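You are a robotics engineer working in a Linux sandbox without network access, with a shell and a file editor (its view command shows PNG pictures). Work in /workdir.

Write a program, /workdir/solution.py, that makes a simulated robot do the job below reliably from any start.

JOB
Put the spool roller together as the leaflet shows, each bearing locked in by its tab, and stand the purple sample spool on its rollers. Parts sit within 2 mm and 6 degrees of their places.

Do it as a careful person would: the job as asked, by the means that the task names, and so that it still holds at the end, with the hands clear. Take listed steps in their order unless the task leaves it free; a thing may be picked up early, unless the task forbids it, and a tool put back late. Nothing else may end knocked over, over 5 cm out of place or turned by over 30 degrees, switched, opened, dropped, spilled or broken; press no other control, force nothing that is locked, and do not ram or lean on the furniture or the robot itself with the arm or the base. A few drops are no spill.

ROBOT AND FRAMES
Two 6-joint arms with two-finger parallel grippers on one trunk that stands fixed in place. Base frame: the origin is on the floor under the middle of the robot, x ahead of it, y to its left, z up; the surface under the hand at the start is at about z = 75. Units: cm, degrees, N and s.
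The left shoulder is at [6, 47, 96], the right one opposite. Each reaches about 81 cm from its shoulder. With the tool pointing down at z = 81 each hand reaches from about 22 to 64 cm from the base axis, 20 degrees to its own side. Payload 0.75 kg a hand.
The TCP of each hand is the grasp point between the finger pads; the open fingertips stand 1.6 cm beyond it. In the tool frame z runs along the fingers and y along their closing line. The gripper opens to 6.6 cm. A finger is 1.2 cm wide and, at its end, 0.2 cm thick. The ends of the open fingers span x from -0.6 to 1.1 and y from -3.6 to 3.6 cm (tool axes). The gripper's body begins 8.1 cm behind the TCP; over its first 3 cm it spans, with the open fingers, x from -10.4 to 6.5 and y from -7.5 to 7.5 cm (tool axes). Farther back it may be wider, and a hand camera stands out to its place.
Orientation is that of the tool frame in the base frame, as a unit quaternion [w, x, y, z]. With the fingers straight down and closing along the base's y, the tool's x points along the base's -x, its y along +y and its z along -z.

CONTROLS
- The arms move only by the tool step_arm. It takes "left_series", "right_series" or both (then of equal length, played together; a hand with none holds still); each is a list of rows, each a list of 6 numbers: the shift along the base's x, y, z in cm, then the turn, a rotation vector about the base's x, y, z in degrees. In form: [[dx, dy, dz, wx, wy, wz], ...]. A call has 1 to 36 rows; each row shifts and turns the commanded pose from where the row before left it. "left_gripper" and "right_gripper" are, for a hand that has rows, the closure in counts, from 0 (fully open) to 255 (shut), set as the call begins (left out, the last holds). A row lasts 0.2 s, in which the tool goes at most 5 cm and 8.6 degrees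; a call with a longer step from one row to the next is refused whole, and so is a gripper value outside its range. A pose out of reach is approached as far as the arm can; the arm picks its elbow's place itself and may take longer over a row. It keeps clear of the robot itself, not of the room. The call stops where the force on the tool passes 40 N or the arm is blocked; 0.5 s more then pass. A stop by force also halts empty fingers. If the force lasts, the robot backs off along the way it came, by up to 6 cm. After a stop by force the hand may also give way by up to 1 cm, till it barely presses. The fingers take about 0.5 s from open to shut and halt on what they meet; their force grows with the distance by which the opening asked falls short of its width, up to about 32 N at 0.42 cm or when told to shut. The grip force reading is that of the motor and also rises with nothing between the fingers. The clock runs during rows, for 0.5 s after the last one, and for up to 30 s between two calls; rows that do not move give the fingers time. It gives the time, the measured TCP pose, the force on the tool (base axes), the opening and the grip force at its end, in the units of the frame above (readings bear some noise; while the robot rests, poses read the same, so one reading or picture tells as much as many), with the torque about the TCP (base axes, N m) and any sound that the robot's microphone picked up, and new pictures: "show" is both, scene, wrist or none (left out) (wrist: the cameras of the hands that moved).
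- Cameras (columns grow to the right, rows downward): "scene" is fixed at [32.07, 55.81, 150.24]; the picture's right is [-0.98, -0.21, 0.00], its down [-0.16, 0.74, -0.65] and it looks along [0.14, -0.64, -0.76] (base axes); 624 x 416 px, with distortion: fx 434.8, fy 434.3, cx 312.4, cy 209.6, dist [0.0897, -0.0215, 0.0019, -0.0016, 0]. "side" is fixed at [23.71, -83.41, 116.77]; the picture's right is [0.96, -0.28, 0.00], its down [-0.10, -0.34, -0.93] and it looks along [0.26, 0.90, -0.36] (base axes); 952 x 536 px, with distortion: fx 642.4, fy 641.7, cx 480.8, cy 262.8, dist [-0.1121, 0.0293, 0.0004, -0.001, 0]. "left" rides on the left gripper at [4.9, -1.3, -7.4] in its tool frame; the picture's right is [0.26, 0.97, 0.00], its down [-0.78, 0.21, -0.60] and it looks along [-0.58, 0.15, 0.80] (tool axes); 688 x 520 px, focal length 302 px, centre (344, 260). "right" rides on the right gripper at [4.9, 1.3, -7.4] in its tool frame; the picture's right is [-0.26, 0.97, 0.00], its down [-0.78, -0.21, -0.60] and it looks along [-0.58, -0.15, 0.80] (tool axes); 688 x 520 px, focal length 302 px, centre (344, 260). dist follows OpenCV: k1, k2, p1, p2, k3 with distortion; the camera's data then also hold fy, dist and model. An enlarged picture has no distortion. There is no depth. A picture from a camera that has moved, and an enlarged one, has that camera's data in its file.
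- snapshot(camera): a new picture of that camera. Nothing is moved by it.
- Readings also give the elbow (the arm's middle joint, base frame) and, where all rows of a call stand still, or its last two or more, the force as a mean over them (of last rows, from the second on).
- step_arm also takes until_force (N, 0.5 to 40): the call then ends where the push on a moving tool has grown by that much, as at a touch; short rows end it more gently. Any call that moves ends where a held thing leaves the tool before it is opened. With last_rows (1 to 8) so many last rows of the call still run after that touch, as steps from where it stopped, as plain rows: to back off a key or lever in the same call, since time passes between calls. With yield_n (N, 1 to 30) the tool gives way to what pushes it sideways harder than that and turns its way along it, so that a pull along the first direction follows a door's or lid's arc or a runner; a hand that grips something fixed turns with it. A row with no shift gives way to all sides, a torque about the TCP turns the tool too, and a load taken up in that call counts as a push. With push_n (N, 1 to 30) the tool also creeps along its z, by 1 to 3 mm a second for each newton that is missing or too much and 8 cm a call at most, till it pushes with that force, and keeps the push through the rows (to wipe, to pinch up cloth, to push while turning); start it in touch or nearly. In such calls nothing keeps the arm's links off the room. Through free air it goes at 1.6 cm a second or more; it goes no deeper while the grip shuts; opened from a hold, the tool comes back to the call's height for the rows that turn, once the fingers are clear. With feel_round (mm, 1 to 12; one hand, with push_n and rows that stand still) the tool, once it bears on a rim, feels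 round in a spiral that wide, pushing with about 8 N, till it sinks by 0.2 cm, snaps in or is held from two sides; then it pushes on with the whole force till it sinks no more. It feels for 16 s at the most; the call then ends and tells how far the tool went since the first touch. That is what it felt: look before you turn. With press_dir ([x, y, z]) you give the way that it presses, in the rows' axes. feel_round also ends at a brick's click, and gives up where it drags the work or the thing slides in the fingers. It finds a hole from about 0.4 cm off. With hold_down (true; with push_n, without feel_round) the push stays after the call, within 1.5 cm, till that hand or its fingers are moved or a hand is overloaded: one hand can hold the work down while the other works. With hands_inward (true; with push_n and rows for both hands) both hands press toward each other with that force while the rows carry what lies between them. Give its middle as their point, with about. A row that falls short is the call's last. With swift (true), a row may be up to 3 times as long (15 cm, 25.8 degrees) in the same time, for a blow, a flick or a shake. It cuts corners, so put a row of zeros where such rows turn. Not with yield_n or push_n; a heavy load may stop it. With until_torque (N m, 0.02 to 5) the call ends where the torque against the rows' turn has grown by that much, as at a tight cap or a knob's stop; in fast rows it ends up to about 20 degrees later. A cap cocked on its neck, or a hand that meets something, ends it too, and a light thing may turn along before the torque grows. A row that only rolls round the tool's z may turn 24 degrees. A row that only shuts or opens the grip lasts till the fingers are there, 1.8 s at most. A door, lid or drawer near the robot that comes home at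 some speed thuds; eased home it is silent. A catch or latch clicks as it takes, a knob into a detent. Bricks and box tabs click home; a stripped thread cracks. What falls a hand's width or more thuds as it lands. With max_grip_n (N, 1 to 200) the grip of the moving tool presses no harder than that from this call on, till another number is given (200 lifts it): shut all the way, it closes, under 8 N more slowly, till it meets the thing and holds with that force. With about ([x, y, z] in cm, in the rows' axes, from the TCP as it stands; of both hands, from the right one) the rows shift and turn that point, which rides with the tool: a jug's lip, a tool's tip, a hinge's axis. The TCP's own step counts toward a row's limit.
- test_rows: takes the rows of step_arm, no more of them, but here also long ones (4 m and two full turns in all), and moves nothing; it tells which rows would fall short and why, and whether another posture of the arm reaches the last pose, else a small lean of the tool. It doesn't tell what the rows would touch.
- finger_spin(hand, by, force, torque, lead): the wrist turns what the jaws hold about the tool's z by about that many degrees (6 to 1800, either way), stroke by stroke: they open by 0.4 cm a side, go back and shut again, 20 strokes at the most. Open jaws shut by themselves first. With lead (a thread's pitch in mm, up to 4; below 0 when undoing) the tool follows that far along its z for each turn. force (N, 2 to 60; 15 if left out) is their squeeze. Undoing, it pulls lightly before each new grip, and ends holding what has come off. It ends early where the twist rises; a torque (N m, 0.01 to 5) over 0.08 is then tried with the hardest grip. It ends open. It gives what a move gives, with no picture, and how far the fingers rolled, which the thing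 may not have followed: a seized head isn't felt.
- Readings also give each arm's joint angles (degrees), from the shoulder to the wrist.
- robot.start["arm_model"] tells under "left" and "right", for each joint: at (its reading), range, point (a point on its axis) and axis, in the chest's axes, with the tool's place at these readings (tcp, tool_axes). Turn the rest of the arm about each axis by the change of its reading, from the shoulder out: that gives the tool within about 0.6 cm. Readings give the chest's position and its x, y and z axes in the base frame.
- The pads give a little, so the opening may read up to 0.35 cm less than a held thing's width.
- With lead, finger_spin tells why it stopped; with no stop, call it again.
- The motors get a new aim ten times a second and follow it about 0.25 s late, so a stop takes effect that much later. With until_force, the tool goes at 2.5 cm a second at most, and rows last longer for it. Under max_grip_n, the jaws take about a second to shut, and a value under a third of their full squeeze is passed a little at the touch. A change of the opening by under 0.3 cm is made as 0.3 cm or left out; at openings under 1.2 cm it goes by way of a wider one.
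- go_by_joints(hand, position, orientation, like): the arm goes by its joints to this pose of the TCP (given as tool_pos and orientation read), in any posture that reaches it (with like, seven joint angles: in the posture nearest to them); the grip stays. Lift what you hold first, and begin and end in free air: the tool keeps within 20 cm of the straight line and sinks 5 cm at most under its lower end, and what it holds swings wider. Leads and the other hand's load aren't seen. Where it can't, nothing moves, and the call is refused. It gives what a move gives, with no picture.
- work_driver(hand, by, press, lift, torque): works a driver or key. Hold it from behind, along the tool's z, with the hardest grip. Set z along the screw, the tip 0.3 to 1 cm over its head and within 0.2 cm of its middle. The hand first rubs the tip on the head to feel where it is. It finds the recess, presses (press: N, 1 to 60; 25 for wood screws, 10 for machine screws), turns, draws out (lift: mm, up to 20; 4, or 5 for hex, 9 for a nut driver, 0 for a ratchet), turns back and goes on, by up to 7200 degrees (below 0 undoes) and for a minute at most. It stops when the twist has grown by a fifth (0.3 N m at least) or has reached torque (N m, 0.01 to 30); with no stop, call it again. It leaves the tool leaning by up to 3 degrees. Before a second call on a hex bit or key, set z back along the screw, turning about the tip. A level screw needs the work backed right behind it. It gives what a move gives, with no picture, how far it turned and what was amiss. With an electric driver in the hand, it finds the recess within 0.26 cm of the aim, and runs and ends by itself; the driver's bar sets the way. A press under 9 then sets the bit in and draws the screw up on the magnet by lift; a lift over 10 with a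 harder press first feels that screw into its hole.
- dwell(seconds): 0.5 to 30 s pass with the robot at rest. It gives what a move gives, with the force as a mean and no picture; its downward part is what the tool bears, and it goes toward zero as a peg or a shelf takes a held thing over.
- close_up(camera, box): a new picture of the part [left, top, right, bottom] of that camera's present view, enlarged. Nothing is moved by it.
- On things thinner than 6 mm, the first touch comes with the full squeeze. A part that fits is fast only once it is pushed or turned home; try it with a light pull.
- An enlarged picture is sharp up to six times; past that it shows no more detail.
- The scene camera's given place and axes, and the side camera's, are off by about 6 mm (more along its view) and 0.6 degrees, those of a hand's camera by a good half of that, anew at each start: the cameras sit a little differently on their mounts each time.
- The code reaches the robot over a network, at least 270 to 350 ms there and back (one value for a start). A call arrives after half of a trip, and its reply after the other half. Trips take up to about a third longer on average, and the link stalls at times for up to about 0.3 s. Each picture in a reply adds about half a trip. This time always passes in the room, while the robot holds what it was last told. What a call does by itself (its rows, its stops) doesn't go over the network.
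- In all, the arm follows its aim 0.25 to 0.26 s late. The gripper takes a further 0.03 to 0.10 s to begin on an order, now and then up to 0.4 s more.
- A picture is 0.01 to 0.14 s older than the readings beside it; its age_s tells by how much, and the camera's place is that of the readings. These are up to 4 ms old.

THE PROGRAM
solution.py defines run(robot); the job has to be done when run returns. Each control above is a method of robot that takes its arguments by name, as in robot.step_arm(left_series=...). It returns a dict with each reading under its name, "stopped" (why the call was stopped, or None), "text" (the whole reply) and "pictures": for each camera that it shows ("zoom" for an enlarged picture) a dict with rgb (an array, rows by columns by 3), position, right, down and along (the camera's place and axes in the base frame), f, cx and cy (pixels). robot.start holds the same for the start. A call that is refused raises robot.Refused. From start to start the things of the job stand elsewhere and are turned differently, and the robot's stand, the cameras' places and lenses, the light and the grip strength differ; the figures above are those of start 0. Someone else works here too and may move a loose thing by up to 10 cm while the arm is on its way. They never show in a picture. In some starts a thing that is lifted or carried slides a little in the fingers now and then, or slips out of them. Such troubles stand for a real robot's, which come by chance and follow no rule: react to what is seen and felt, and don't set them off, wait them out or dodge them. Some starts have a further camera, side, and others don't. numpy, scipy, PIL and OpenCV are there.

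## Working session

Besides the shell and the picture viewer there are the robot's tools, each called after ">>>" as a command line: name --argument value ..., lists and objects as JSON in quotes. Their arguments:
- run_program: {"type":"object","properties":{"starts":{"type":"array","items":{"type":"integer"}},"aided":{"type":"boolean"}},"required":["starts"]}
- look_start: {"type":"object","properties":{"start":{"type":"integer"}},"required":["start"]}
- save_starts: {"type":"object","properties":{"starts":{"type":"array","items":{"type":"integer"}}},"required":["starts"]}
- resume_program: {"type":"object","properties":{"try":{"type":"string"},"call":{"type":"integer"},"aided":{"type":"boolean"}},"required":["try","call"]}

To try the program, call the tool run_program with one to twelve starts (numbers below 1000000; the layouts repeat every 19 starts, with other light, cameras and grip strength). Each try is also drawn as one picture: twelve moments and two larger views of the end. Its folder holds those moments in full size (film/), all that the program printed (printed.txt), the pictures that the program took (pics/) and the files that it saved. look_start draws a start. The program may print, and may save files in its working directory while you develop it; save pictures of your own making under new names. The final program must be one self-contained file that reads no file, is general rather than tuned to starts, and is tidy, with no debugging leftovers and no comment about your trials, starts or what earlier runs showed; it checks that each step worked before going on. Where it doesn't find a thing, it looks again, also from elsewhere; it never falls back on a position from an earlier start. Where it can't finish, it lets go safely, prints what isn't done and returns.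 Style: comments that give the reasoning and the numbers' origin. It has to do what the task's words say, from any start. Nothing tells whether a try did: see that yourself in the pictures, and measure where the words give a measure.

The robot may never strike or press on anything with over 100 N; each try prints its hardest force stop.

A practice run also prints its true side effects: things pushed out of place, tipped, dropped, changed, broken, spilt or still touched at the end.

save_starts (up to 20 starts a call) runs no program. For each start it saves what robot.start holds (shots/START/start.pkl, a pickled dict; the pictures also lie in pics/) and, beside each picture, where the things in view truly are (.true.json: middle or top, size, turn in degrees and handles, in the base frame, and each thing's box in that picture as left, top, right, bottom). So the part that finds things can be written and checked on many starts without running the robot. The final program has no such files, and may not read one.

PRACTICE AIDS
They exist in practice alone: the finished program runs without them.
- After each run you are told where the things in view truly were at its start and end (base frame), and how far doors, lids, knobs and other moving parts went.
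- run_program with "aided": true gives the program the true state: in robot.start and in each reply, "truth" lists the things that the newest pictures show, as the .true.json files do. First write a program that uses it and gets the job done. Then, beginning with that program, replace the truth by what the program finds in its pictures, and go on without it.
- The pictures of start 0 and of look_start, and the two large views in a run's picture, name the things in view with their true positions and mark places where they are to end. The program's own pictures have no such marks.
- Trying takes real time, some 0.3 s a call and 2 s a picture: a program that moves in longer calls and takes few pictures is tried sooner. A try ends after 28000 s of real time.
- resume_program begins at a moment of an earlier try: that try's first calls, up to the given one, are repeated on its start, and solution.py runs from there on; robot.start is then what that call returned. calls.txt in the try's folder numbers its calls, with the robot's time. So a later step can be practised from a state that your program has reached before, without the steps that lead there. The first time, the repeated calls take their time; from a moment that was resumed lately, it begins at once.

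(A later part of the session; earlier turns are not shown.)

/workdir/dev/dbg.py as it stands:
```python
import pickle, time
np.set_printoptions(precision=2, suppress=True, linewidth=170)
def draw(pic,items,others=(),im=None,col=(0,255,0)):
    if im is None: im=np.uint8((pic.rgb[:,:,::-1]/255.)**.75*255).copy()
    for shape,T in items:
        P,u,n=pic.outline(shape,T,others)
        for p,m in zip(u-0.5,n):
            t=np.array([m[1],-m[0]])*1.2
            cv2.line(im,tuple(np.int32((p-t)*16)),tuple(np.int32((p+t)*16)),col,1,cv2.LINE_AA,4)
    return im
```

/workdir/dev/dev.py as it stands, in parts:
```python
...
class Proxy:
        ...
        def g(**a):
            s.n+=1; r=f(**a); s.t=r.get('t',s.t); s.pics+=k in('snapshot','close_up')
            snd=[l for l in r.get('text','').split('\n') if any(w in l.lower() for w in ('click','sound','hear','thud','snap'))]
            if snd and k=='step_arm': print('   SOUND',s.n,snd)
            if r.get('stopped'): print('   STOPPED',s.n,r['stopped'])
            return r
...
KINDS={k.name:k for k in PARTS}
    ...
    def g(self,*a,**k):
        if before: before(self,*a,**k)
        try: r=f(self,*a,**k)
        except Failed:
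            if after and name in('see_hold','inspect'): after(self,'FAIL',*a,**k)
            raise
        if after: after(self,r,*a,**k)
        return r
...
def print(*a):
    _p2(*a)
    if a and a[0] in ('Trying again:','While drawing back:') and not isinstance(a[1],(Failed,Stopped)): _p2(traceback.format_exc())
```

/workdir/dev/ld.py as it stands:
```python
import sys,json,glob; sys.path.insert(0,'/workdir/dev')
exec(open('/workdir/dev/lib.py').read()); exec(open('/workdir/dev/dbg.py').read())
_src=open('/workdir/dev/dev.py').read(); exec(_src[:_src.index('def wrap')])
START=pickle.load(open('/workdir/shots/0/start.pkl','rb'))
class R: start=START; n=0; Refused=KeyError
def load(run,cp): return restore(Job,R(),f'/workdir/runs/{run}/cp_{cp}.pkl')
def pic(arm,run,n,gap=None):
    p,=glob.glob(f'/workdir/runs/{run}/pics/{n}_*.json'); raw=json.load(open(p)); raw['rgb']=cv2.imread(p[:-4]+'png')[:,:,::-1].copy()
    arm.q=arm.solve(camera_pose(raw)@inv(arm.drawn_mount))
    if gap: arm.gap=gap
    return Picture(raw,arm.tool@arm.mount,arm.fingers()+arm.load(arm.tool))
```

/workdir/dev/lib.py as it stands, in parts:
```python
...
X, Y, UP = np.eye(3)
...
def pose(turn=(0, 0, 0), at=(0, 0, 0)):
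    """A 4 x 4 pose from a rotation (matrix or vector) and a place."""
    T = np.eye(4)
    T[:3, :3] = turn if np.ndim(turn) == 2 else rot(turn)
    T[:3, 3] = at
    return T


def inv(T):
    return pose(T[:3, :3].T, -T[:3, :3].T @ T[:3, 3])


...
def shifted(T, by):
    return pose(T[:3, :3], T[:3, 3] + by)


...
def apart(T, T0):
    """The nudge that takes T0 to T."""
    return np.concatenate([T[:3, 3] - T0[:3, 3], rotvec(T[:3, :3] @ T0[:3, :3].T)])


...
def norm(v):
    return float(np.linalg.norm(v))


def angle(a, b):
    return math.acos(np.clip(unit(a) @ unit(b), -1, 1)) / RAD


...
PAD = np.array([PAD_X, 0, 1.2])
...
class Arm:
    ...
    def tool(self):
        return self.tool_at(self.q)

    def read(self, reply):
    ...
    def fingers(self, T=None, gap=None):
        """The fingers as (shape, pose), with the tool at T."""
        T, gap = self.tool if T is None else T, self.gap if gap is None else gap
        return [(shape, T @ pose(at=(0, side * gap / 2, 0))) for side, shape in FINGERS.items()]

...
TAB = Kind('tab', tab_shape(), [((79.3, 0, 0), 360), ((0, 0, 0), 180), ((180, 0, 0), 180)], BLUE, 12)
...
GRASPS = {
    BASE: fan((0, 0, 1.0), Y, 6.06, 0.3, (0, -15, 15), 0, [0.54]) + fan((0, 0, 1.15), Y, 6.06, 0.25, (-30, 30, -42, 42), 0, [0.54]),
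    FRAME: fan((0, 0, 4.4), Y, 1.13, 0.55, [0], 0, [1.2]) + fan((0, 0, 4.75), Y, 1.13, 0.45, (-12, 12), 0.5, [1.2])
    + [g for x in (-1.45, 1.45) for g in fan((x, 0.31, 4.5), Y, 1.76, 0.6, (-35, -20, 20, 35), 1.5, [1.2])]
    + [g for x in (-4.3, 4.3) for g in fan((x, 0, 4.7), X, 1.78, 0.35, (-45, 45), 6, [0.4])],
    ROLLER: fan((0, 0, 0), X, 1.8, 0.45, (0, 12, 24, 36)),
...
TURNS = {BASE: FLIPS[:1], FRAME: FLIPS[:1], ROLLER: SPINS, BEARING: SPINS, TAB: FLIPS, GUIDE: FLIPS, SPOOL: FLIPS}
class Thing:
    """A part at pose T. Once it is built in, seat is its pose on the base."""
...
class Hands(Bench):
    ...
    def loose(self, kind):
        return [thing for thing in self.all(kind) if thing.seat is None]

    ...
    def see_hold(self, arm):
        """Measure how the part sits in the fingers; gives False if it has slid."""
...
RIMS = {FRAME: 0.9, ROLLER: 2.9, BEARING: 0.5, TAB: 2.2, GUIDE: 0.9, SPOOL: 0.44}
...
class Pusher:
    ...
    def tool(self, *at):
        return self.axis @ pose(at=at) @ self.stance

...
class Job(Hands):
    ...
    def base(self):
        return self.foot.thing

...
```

View /tmp/m.png

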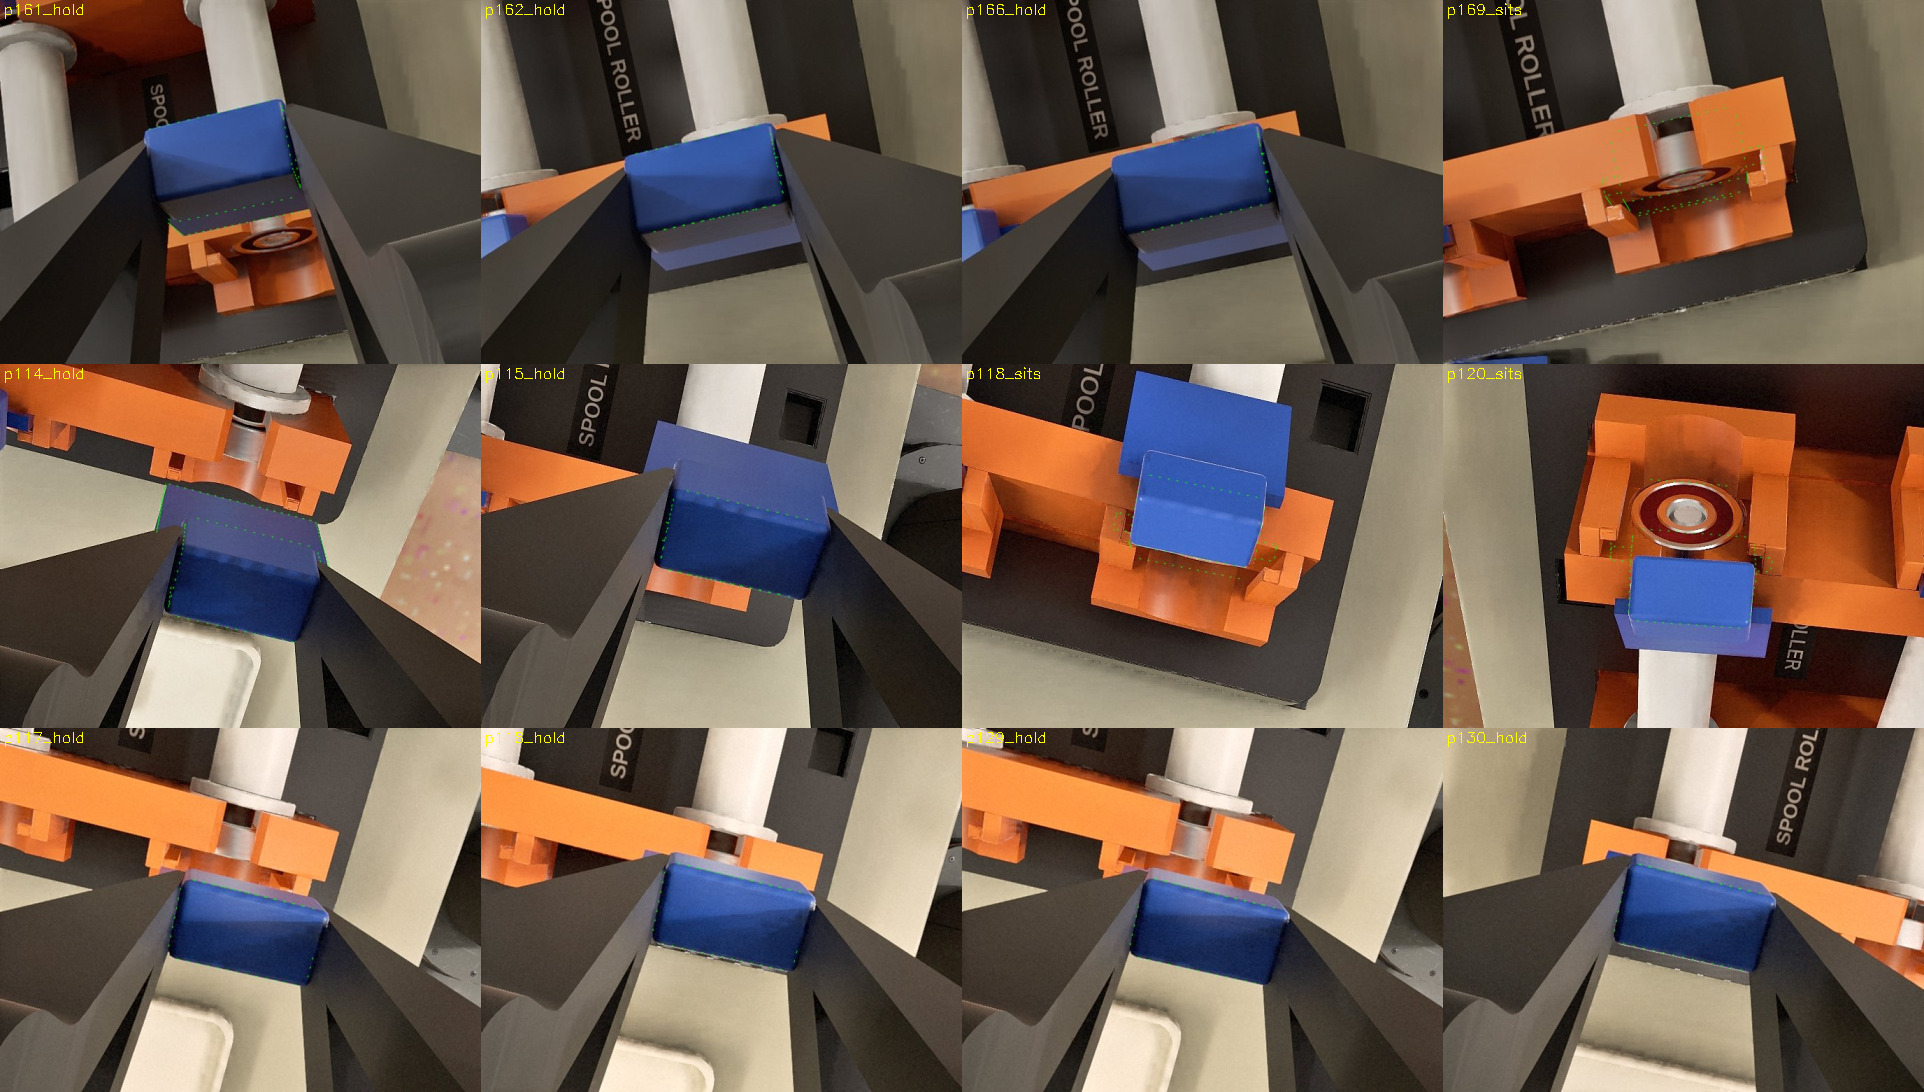

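```bash
cd /workdir/dev; cat > mkhold.py <<'E'
# collects first hold pictures after a take: (run, n, arm, kind, width, gap)
exec(open('/workdir/dev/ld.py').read())
import re
out=[]
for d in sorted(glob.glob('/workdir/runs/02[12]_*')):
    run=d.split('/')[-1]; cp=None; fresh=None
    for l in open(d+'/log.txt'):
        w=l.split()
        if l.startswith('== CP'): cp=int(w[2])
        elif l.startswith(' take'): take=(w[2],w[3],float(w[7])); 
        elif l.startswith('  took'): fresh=(*take,float(w[2])); relay=False
        elif l.startswith(' put_down'): relay=True
        elif l.startswith('  hold') and fresh:
            if not relay and fresh[1]!='base': out.append((run,cp,int(w[1]),*fresh,l))
            fresh=None
print(len(out))
S=[]
for run,cp,n,an,kn,width,gap,l in out:
    try: b=load(run,cp)
    except Exception as e: print(run,cp,e); continue
    arm=getattr(b,an); kind=KINDS[kn]
    if b.base is None: continue
    try: p=pic(arm,run,'%03d'%n,gap)
    except Exception as e: print(run,n,e); continue
    goals=[shifted(b.base.T@pl.T,(RIMS[kind]+2)*UP) for g in b.groups for pl in g if pl.kind is kind and not pl.thing]
    best=min(((norm(apart(arm.tool@inv(t@g.pose),G)*[1,1,1,.1,.1,.1]),i,j) for i,g in enumerate(GRASPS[kind]) if abs(g.width-width)<.01 for j,t in enumerate(TURNS[kind]) for G in goals))
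    if best[0]>1.2: print('skip',run,n,kn,best); continue
    S.append(dict(run=run,cp=cp,n=n,arm=an,kind=kn,gap=gap,hold=inv(TURNS[kind][best[2]]@GRASPS[kind][best[1]].pose),line=l))
pickle.dump(S,open('holds.pkl','wb')); print(len(S),collections.Counter(s['kind'] for s in S))
E
time python3 mkhold.py; ls ../runs/022_start84/pics | head -5
```

```text
223
021_start57 147 not enough values to unpack (expected 1, got 0)
skip 021_start57 178 frame (6.344595428984702, 1, 0)
skip 021_start57 215 roller (9.127929834999438, 0, 29)
021_start57 246 not enough values to unpack (expected 1, got 0)
021_start57 284 not enough values to unpack (expected 1, got 0)
021_start57 317 not enough values to unpack (expected 1, got 0)
021_start57 403 not enough values to unpack (expected 1, got 0)
021_start57 436 not enough values to unpack (expected 1, got 0)
021_start57 561 not enough values to unpack (expected 1, got 0)
021_start58 128 not enough values to unpack (expected 1, got 0)
021_start58 155 not enough values to unpack (expected 1, got 0)
skip 021_start58 187 roller (7.0591138071091795, 4, 35)
021_start58 219 not enough values to unpack (expected 1, got 0)
021_start58 252 not enough values to unpack (expected 1, got 0)
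021_start58 285 not enough values to unpack (expected 1, got 0)
021_start58 360 not enough values to unpack (expected 1, got 0)
021_start58 391 not enough values to unpack (expected 1, got 0)
021_start62 126 not enough values to unpack (expected 1, got 0)
021_start62 213 not enough values to unpack (expected 1, got 0)
021_start62 277 not enough values to unpack (expected 1, got 0)
021_start62 309 not enough values to unpack (expected 1, got 0)
skip 021_start62 345 bearing (4.724612971699042, 4, 34)
skip 021_start62 374 bearing (3.7250286584128958, 8, 34)
021_start65 133 not enough values to unpack (expected 1, got 0)
021_start65 159 not enough values to unpack (expected 1, got 0)
021_start65 198 not enough values to unpack (expected 1, got 0)
021_start65 229 not enough values to unpack (expected 1, got 0)
021_start65 257 not enough values to unpack (expected 1, got 0)
021_start65 285 not enough values to unpack (expected 1, got 0)
021_start65 363 not enough values to unpack (expected 1, got 0)
021_start65 399 not enough values to unpack (expected 1, got 0)
021_start65 495 not enough values to unpack (expected 1, got 0)
skip 021_start65 526 tab (7.3696574500031256, 6, 1)
021_start65 557 not enough values to unpack (expected 1, got 0)
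021_start65 588 not enough values to unpack (expected 1, got 0)
021_start65 620 not enough values to unpack (expected 1, got 0)
021_start65 652 not enough values to unpack (expected 1, got 0)
021_start67 154 not enough values to unpack (expected 1, got 0)
021_start67 204 not enough values to unpack (expected 1, got 0)
021_start67 262 not enough values to unpack (expected 1, got 0)
skip 021_start67 292 roller (10.50277467918336, 0, 31)
021_start67 323 not enough values to unpack (expected 1, got 0)
skip 021_start67 354 bearing (5.121835521613803, 0, 28)
021_start67 541 not enough values to unpack (expected 1, got 0)
021_start67 699 not enough values to unpack (expected 1, got 0)
021_start68 157 not enough values to unpack (expected 1, got 0)
021_start68 188 not enough values to unpack (expected 1, got 0)
021_start68 215 not enough values to unpack (expected 1, got 0)
021_start68 247 not enough values to unpack (expected 1, got 0)
skip 021_start68 280 bearing (5.725685453252707, 0, 28)
021_start68 320 not enough values to unpack (expected 1, got 0)
021_start68 355 not enough values to unpack (expected 1, got 0)
021_start68 441 not enough values to unpack (expected 1, got 0)
021_start74 154 not enough values to unpack (expected 1, got 0)
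021_start74 184 not enough values to unpack (expected 1, got 0)
skip 021_start74 211 roller (14.001929100537213, 0, 29)
021_start74 245 not enough values to unpack (expected 1, got 0)
021_start74 278 not enough values to unpack (expected 1, got 0)
021_start74 308 not enough values to unpack (expected 1, got 0)
021_start74 394 not enough values to unpack (expected 1, got 0)
skip 021_start74 504 bearing (8.139338642763551, 20, 14)
skip 021_start75 175 frame (6.9602477110482175, 4, 0)
021_start75 201 not enough values to unpack (expected 1, got 0)
021_start75 269 not enough values to unpack (expected 1, got 0)
skip 021_start75 300 roller (9.980821250619641, 0, 31)
021_start75 330 not enough values to unpack (expected 1, got 0)
021_start75 359 not enough values to unpack (expected 1, got 0)
021_start75 432 not enough values to unpack (expected 1, got 0)
021_start75 461 not enough values to unpack (expected 1, got 0)
021_start75 549 not enough values to unpack (expected 1, got 0)
skip 021_start75 593 tab (11.048995339021495, 18, 0)
021_start75 707 not enough values to unpack (expected 1, got 0)
021_start75 745 not enough values to unpack (expected 1, got 0)
021_start75 776 not enough values to unpack (expected 1, got 0)
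022_start76 140 not enough values to unpack (expected 1, got 0)
022_start76 170 not enough values to unpack (expected 1, got 0)
022_start76 215 not enough values to unpack (expected 1, got 0)
022_start76 247 not enough values to unpack (expected 1, got 0)
022_start76 285 not enough values to unpack (expected 1, got 0)
skip 022_start76 315 bearing (11.953053437254729, 0, 33)
022_start76 396 not enough values to unpack (expected 1, got 0)
022_start76 424 not enough values to unpack (expected 1, got 0)
022_start76 521 not enough values to unpack (expected 1, got 0)
022_start76 559 not enough values to unpack (expected 1, got 0)
022_start76 600 not enough values to unpack (expected 1, got 0)
skip 022_start76 657 tab (7.463864359692016, 24, 0)
022_start76 719 not enough values to unpack (expected 1, got 0)
022_start76 775 not enough values to unpack (expected 1, got 0)
022_start76 836 not enough values to unpack (expected 1, got 0)
022_start77 154 not enough values to unpack (expected 1, got 0)
022_start77 184 not enough values to unpack (expected 1, got 0)
022_start77 211 not enough values to unpack (expected 1, got 0)
skip 022_start77 242 roller (9.961504770561403, 0, 30)
022_start77 286 not enough values to unpack (expected 1, got 0)
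skip 022_start77 317 bearing (9.927183628676257, 0, 29)
022_start77 399 not enough values to unpack (expected 1, got 0)
022_start77 431 not enough values to unpack (expected 1, got 0)
022_start77 554 not enough values to unpack (expected 1, got 0)
022_start77 583 not enough values to unpack (expected 1, got 0)
022_start77 617 not enough values to unpack (expected 1, got 0)
022_start77 695 not enough values to unpack (expected 1, got 0)
022_start77 748 not enough values to unpack (expected 1, got 0)
022_start77 785 not enough values to unpack (expected 1, got 0)
skip 022_start77 832 spool (16.540061472519678, 7, 1)
022_start78 154 not enough values to unpack (expected 1, got 0)
022_start78 200 not enough values to unpack (expected 1, got 0)
022_start78 230 not enough values to unpack (expected 1, got 0)
022_start78 266 not enough values to unpack (expected 1, got 0)
022_start78 300 not enough values to unpack (expected 1, got 0)
022_start78 333 not enough values to unpack (expected 1, got 0)
022_start78 542 not enough values to unpack (expected 1, got 0)
skip 022_start79 114 frame (13.999184515455596, 2, 0)
022_start79 148 not enough values to unpack (expected 1, got 0)
022_start79 178 not enough values to unpack (expected 1, got 0)
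022_start79 210 not enough values to unpack (expected 1, got 0)
022_start79 243 not enough values to unpack (expected 1, got 0)
022_start79 273 not enough values to unpack (expected 1, got 0)
022_start79 350 not enough values to unpack (expected 1, got 0)
022_start79 420 not enough values to unpack (expected 1, got 0)
022_start79 511 not enough values to unpack (expected 1, got 0)
skip 022_start79 543 tab (3.3733000262607216, 2, 1)
022_start79 575 not enough values to unpack (expected 1, got 0)
022_start79 626 not enough values to unpack (expected 1, got 0)
022_start79 673 not enough values to unpack (expected 1, got 0)
skip 022_start79 711 spool (17.46670490121434, 7, 0)
022_start80 144 not enough values to unpack (expected 1, got 0)
022_start80 176 not enough values to unpack (expected 1, got 0)
022_start80 204 not enough values to unpack (expected 1, got 0)
022_start80 262 not enough values to unpack (expected 1, got 0)
022_start80 296 not enough values to unpack (expected 1, got 0)
022_start80 321 not enough values to unpack (expected 1, got 0)
022_start80 403 not enough values to unpack (expected 1, got 0)
022_start80 434 not enough values to unpack (expected 1, got 0)
022_start81 141 not enough values to unpack (expected 1, got 0)
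022_start81 166 not enough values to unpack (expected 1, got 0)
022_start81 256 not enough values to unpack (expected 1, got 0)
022_start81 285 not enough values to unpack (expected 1, got 0)
022_start81 344 not enough values to unpack (expected 1, got 0)
022_start81 375 not enough values to unpack (expected 1, got 0)
022_start81 402 not enough values to unpack (expected 1, got 0)
022_start81 484 not enough values to unpack (expected 1, got 0)
022_start81 511 not enough values to unpack (expected 1, got 0)
022_start81 607 not enough values to unpack (expected 1, got 0)
skip 022_start81 640 tab (4.254461736234548, 2, 1)
022_start81 675 not enough values to unpack (expected 1, got 0)
skip 022_start81 717 tab (13.671408764980315, 0, 1)
022_start81 752 not enough values to unpack (expected 1, got 0)
022_start81 842 not enough values to unpack (expected 1, got 0)
022_start81 876 not enough values to unpack (expected 1, got 0)
022_start82 170 not enough values to unpack (expected 1, got 0)
022_start82 203 not enough values to unpack (expected 1, got 0)
skip 022_start82 233 roller (18.43784510116067, 4, 28)
022_start82 280 not enough values to unpack (expected 1, got 0)
skip 022_start82 315 bearing (6.381244615584647, 2, 32)
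skip 022_start82 344 bearing (5.950065371626643, 2, 28)
022_start82 419 not enough values to unpack (expected 1, got 0)
022_start82 453 not enough values to unpack (expected 1, got 0)
022_start82 541 not enough values to unpack (expected 1, got 0)
skip 022_start82 590 tab (12.811394441937098, 22, 1)
skip 022_start82 621 tab (17.36170978241022, 18, 0)
022_start82 700 not enough values to unpack (expected 1, got 0)
022_start82 761 not enough values to unpack (expected 1, got 0)
022_start82 798 not enough values to unpack (expected 1, got 0)
022_start82 859 not enough values to unpack (expected 1, got 0)
skip 022_start84 199 frame (16.827620846125622, 4, 0)
022_start84 309 not enough values to unpack (expected 1, got 0)
skip 022_start84 338 roller (7.80943605617985, 0, 31)
skip 022_start84 398 roller (6.699526732076948, 0, 31)
022_start84 427 not enough values to unpack (expected 1, got 0)
022_start84 457 not enough values to unpack (expected 1, got 0)
022_start84 537 not enough values to unpack (expected 1, got 0)
skip 022_start84 572 bearing (12.609148478406846, 26, 41)
022_start84 666 not enough values to unpack (expected 1, got 0)
skip 022_start84 710 tab (4.7850616035638, 0, 1)
022_start84 748 not enough values to unpack (expected 1, got 0)
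022_start84 777 not enough values to unpack (expected 1, got 0)
022_start84 896 not enough values to unpack (expected 1, got 0)
022_start84 926 not enough values to unpack (expected 1, got 0)
022_start84 958 not enough values to unpack (expected 1, got 0)
skip 022_start85 105 frame (15.564502863883929, 4, 0)
022_start85 130 not enough values to unpack (expected 1, got 0)
022_start85 174 not enough values to unpack (expected 1, got 0)
022_start85 204 not enough values to unpack (expected 1, got 0)
022_start85 236 not enough values to unpack (expected 1, got 0)
skip 022_start85 265 bearing (14.672078729714455, 8, 35)
022_start85 335 not enough values to unpack (expected 1, got 0)
022_start85 367 not enough values to unpack (expected 1, got 0)
022_start85 464 not enough values to unpack (expected 1, got 0)
022_start85 495 not enough values to unpack (expected 1, got 0)
022_start85 530 not enough values to unpack (expected 1, got 0)
skip 022_start85 571 tab (19.334016317138488, 22, 1)
022_start85 606 not enough values to unpack (expected 1, got 0)
022_start85 691 not enough values to unpack (expected 1, got 0)
skip 022_start86 143 frame (5.570302560396414, 13, 0)
022_start86 169 not enough values to unpack (expected 1, got 0)
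skip 022_start86 197 roller (19.484105457513426, 6, 33)
022_start86 232 not enough values to unpack (expected 1, got 0)
022_start86 264 not enough values to unpack (expected 1, got 0)
022_start86 290 not enough values to unpack (expected 1, got 0)
022_start86 365 not enough values to unpack (expected 1, got 0)
022_start86 396 not enough values to unpack (expected 1, got 0)
022_start86 489 not enough values to unpack (expected 1, got 0)
022_start86 519 not enough values to unpack (expected 1, got 0)
022_start86 556 not enough values to unpack (expected 1, got 0)
022_start86 714 not enough values to unpack (expected 1, got 0)
022_start86 749 not enough values to unpack (expected 1, got 0)
022_start87 156 not enough values to unpack (expected 1, got 0)
022_start87 185 not enough values to unpack (expected 1, got 0)
022_start87 216 not enough values to unpack (expected 1, got 0)
022_start87 251 not enough values to unpack (expected 1, got 0)
022_start87 286 not enough values to unpack (expected 1, got 0)
skip 022_start87 315 bearing (11.474058848289525, 4, 29)
skip 022_start87 396 bearing (13.910329215546197, 26, 21)
022_start87 427 not enough values to unpack (expected 1, got 0)
022_start87 515 not enough values to unpack (expected 1, got 0)
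skip 022_start87 547 tab (5.211646746894966, 10, 1)
022_start87 609 not enough values to unpack (expected 1, got 0)
skip 022_start87 640 tab (13.731815659455572, 0, 0)
022_start87 674 not enough values to unpack (expected 1, got 0)
022_start87 710 not enough values to unpack (expected 1, got 0)
022_start87 757 not enough values to unpack (expected 1, got 0)
2 Counter({'tab': 2})
000_left.json
000_left.png
000_right.json
000_right.png
000_scene.json
real	0m7.833s
user	0m7.803s
sys	0m0.132s
```

```bash
cd /workdir/dev; ls ../runs/022_start84/pics | tail -3; grep -c "close_up\|snapshot" ../runs/022_start84/calls.txt; cat >> ld.py <<'E'
def picno(run,n):
    return '%03d'%sum(1 for l in open(f'/workdir/runs/{run}/calls.txt') if l.split()[0].isdigit() and int(l.split()[0])<=n and l.split()[-1] in('close_up','snapshot'))
E
sed -i "s/'%03d'%n/picno(run,n)/" mkhold.py; python3 mkhold.py | tail -8
```

```text
991_zoom.png
993_zoom.json
993_zoom.png
286
022_start87 515 not enough values to unpack (expected 1, got 0)
022_start87 547 not enough values to unpack (expected 1, got 0)
022_start87 609 not enough values to unpack (expected 1, got 0)
skip 022_start87 640 tab (8.096476943013872, 4, 1)
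022_start87 674 not enough values to unpack (expected 1, got 0)
022_start87 710 not enough values to unpack (expected 1, got 0)
022_start87 757 not enough values to unpack (expected 1, got 0)
0 Counter()
```

```bash
cd /workdir/runs/022_start84; ls pics | grep json | sort -n | head -14 | tr '\n' ' '; echo; ls pics | grep -c json; ls pics | grep json | sort -n | tail -3; head -22 calls.txt | tr '\n' ';'
```

```text
000_left.json 000_right.json 000_scene.json 000_side.json 008_zoom.json 009_zoom.json 010_zoom.json 011_zoom.json 014_zoom.json 017_zoom.json 019_zoom.json 022_zoom.json 025_zoom.json 028_zoom.json 
290
1026_zoom.json
1036_zoom.json
1037_zoom.json
1 0.9 s go_by_joints;2 2.1 s go_by_joints;3 6.3 s step_arm;4 10.0 s step_arm;5 13.4 s step_arm;6 13.7 s close_up;7 14.5 s close_up;8 15.8 s close_up;9 16.8 s close_up;10 20.9 s step_arm;11 21.2 s close_up;12 26.3 s step_arm;13 26.6 s close_up;14 30.1 s step_arm;15 30.4 s close_up;16 35.1 s step_arm;17 35.4 s close_up;18 43.9 s step_arm;19 44.2 s close_up;20 49.3 s step_arm;21 49.6 s close_up;22 51.8 s step_arm;
```

```bash
cd /workdir/dev; python3 - <<'E'
s=open('ld.py').read(); s=s[:s.index('def picno')]
s+='''def picno(run,n):
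    k=sum(1 for l in open(f'/workdir/runs/{run}/calls.txt') if l.split()[0].isdigit() and int(l.split()[0])<=n and l.split()[-1] in('close_up','snapshot'))
    return sorted((f.split('/')[-1].split('_')[0] for f in glob.glob(f'/workdir/runs/{run}/pics/*.json') if '/000_' not in f),key=int)[k-1]
'''
open('ld.py','w').write(s)
E
python3 mkhold.py | tail -8
```

```text
223
223 Counter({'bearing': 74, 'tab': 55, 'frame': 38, 'roller': 38, 'guide': 10, 'spool': 8})
```

```bash
cd /workdir/dev; cat ed.py; cat > thold.py <<'E'
exec(open('/workdir/dev/ld.py').read())
import multiprocessing as mp
S=pickle.load(open('holds.pkl','rb'))
def setup(s):
    b=load(s['run'],s['cp']); arm=getattr(b,s['arm']); kind=KINDS[s['kind']]
    arm.held=b.loose(kind)[0] if b.loose(kind) else Thing(kind,np.eye(4)); arm.hold=s['hold']
    p=pic(arm,s['run'],picno(s['run'],s['n']),s['gap']); arm.picture=lambda *a: p
    return b,arm,p
def one(a):
    s,turn,dz=a; b,arm,p=setup(s)
    pads=pose(at=PAD); arm.hold=pose(at=(0,0,dz))@pads@pose((0,turn,0))@inv(pads)@s['hold']
    try: r=b.see_hold(arm)
    except Failed: return None
    d=apart(arm.hold,s['hold']); return d
if __name__=='__main__':
    kinds=sys.argv[1].split(','); cases=eval(sys.argv[2]); lim=float(sys.argv[3]) if len(sys.argv)>3 else 3
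    with mp.Pool(2) as P:
      for turn,dz in cases:
        SS=[s for s in S if s['kind'] in kinds]
        R_=P.map(one,[(s,turn,dz) for s in SS])
        bad=[(s,d) for s,d in zip(SS,R_) if d is None or norm(d[3:]*([1,0,1] if s['kind'] in('bearing','spool') else 1))>lim or norm(d[:3])>.35]
        D=np.array([d for d in R_ if d is not None])
        print('turn',turn,'dz',dz,'n',len(SS),'bad',len(bad),'median abs',np.median(np.abs(D),0))
        for s,d in bad[:14 if (turn,dz)==(0,0) else 4]: print('    ',s['run'],s['n'],s['kind'],'L %.0f'%angle(s['hold'][:3,2],-UP),'cam %.0f'%angle(s['hold'][:3,2],(4.55,0,-9)),'gap',s['gap'],d)
E
time python3 thold.py tab "[(0,0),(10,0),(-10,0),(20,0),(0,.3)]"
```

```text
import sys
def sub(name,old,new,count=1):
    import glob
    p,=glob.glob(f'/workdir/dev/src/{name}*.py') if name[0].isdigit() else [f'/workdir/dev/{name}']
    s=open(p).read()
    assert s.count(old)>=1,(name,old[:70])
    assert count==0 or s.count(old)==count,(name,s.count(old),old[:70])
    open(p,'w').write(s.replace(old,new))
turn 0 dz 0 n 55 bad 12 median abs [0.06 0.04 0.04 0.72 0.76 0.29]
     021_start75 549 tab L 15 cam 42 gap 2.1 [-0.16 -0.17 -0.01  3.28 -2.43  0.34]
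     021_start75 707 tab L 15 cam 12 gap 2.1 [ -1.03  -0.    -0.09   0.44 -16.38  -0.25]
     022_start76 559 tab L 15 cam 12 gap 2.09 [ -0.74  -0.     0.15   0.22 -10.14   0.57]
     022_start76 836 tab L 50 cam 23 gap 2.12 [-0.24  0.19 -0.15 -3.42 -2.61 -2.61]
     022_start79 543 tab L 0 cam 27 gap 2.1 [ 0.02 -0.07 -0.04  2.55  1.63  0.27]
     022_start81 607 tab L 0 cam 27 gap 2.11 [-0.06 -0.19 -0.06  3.27  0.05  0.75]
     022_start82 621 tab L 15 cam 12 gap 2.11 [-0.54  0.06 -0.09 -1.14 -7.87  0.  ]
     022_start84 710 tab L 0 cam 27 gap 2.09 [ 0.09 -0.1  -0.06  3.39  0.4   0.54]
     022_start85 495 tab L 0 cam 27 gap 2.08 [-0.15  0.09 -0.04 -1.83 -7.64  0.61]
     022_start86 556 tab L 15 cam 12 gap 2.11 [-0.57  0.02 -0.12 -0.03 -9.39 -0.34]
     022_start86 615 tab L 15 cam 12 gap 2.11 [-0.58 -0.   -0.07  0.02 -9.31 -0.15]
     022_start87 609 tab L 40 cam 13 gap 2.07 [ 0.46  0.03  0.45 -0.24  9.9  -0.42]
turn 10 dz 0 n 55 bad 35 median abs [0.24 0.05 0.08 0.73 4.93 0.46]
     021_start65 557 tab L 0 cam 27 gap 2.12 [-0.06  0.14  0.   -2.65  1.5  -0.85]
     021_start65 588 tab L 40 cam 13 gap 2.1 [ 0.36 -0.06  0.39  0.64  9.62  0.98]
     021_start75 549 tab L 15 cam 42 gap 2.1 [-0.14 -0.15 -0.07  2.26 -2.55 -0.01]
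     021_start75 593 tab L 0 cam 27 gap 2.1 [ 0.22  0.06  0.55 -0.73  8.67  0.09]
turn -10 dz 0 n 55 bad 38 median abs [0.41 0.08 0.11 1.08 9.23 0.36]
     021_start65 557 tab L 0 cam 27 gap 2.12 [-0.63  0.18 -0.08 -3.31 -9.23 -0.58]
     021_start65 588 tab L 40 cam 13 gap 2.1 [-0.48 -0.1  -0.29  2.04 -9.    1.84]
     021_start75 549 tab L 15 cam 42 gap 2.1 [-0.17 -0.18  0.01  3.27 -2.46  0.34]
     021_start75 707 tab L 15 cam 12 gap 2.1 [ -0.92  -0.01  -0.27   0.17 -16.33  -0.39]
turn 20 dz 0 n 55 bad 43 median abs [ 0.55  0.05  0.34  0.77 13.81  0.47]
     021_start65 588 tab L 40 cam 13 gap 2.1 [ 0.69 -0.05  0.56  0.34 15.9   1.16]
     021_start75 549 tab L 15 cam 42 gap 2.1 [-0.14 -0.15 -0.07  2.25 -2.55 -0.02]
     021_start75 707 tab L 15 cam 12 gap 2.1 [ -0.9   -0.03   0.01   0.79 -13.81  -0.09]
     021_start75 745 tab L 50 cam 23 gap 2.1 [ 0.62 -0.19  1.57 -0.09 19.91  1.43]
turn 0 dz 0.3 n 55 bad 17 median abs [0.12 0.05 0.15 0.69 0.96 0.32]
     021_start65 588 tab L 40 cam 13 gap 2.1 [ 0.21 -0.18  0.66  2.14  9.54  1.97]
     021_start75 549 tab L 15 cam 42 gap 2.1 [-0.23 -0.2   0.16  3.25 -2.42  0.34]
     021_start75 707 tab L 15 cam 12 gap 2.1 [ -1.04   0.01  -0.07   0.27 -16.42  -0.32]
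     022_start76 559 tab L 15 cam 12 gap 2.09 [ -0.72   0.     0.11  -0.01 -10.07   0.45]
real	0m58.475s
user	1m49.479s
sys	0m1.180s
```

```bash
cd /workdir/dev; cat > vh.py <<'E'
from thold import *
import thold
ims=[]
SS=[s for s in S if s['kind']=='tab']
pick=[s for s in SS if (s['run'][-2:],s['n']) in eval(sys.argv[1])]
for s in pick:
    b,arm,p=setup(s)
    im=draw(p,[(TAB.shape,arm.tool@s['hold'])],arm.fingers())
    cv2.putText(im,'%s %d'%(s['run'][-2:],s['n']),(5,20),0,.7,(0,255,255),2); ims.append(im[60:480,60:640])
while len(ims)%3: ims.append(0*ims[0])
cv2.imwrite('/tmp/m.png',np.vstack([np.hstack(ims[i:i+3]) for i in range(0,len(ims),3)]))
E
python3 vh.py "[('75',549),('75',707),('76',836),('79',543),('81',607),('85',495),('87',609),('65',588),('75',745)]"
```

```text
(no output)
```

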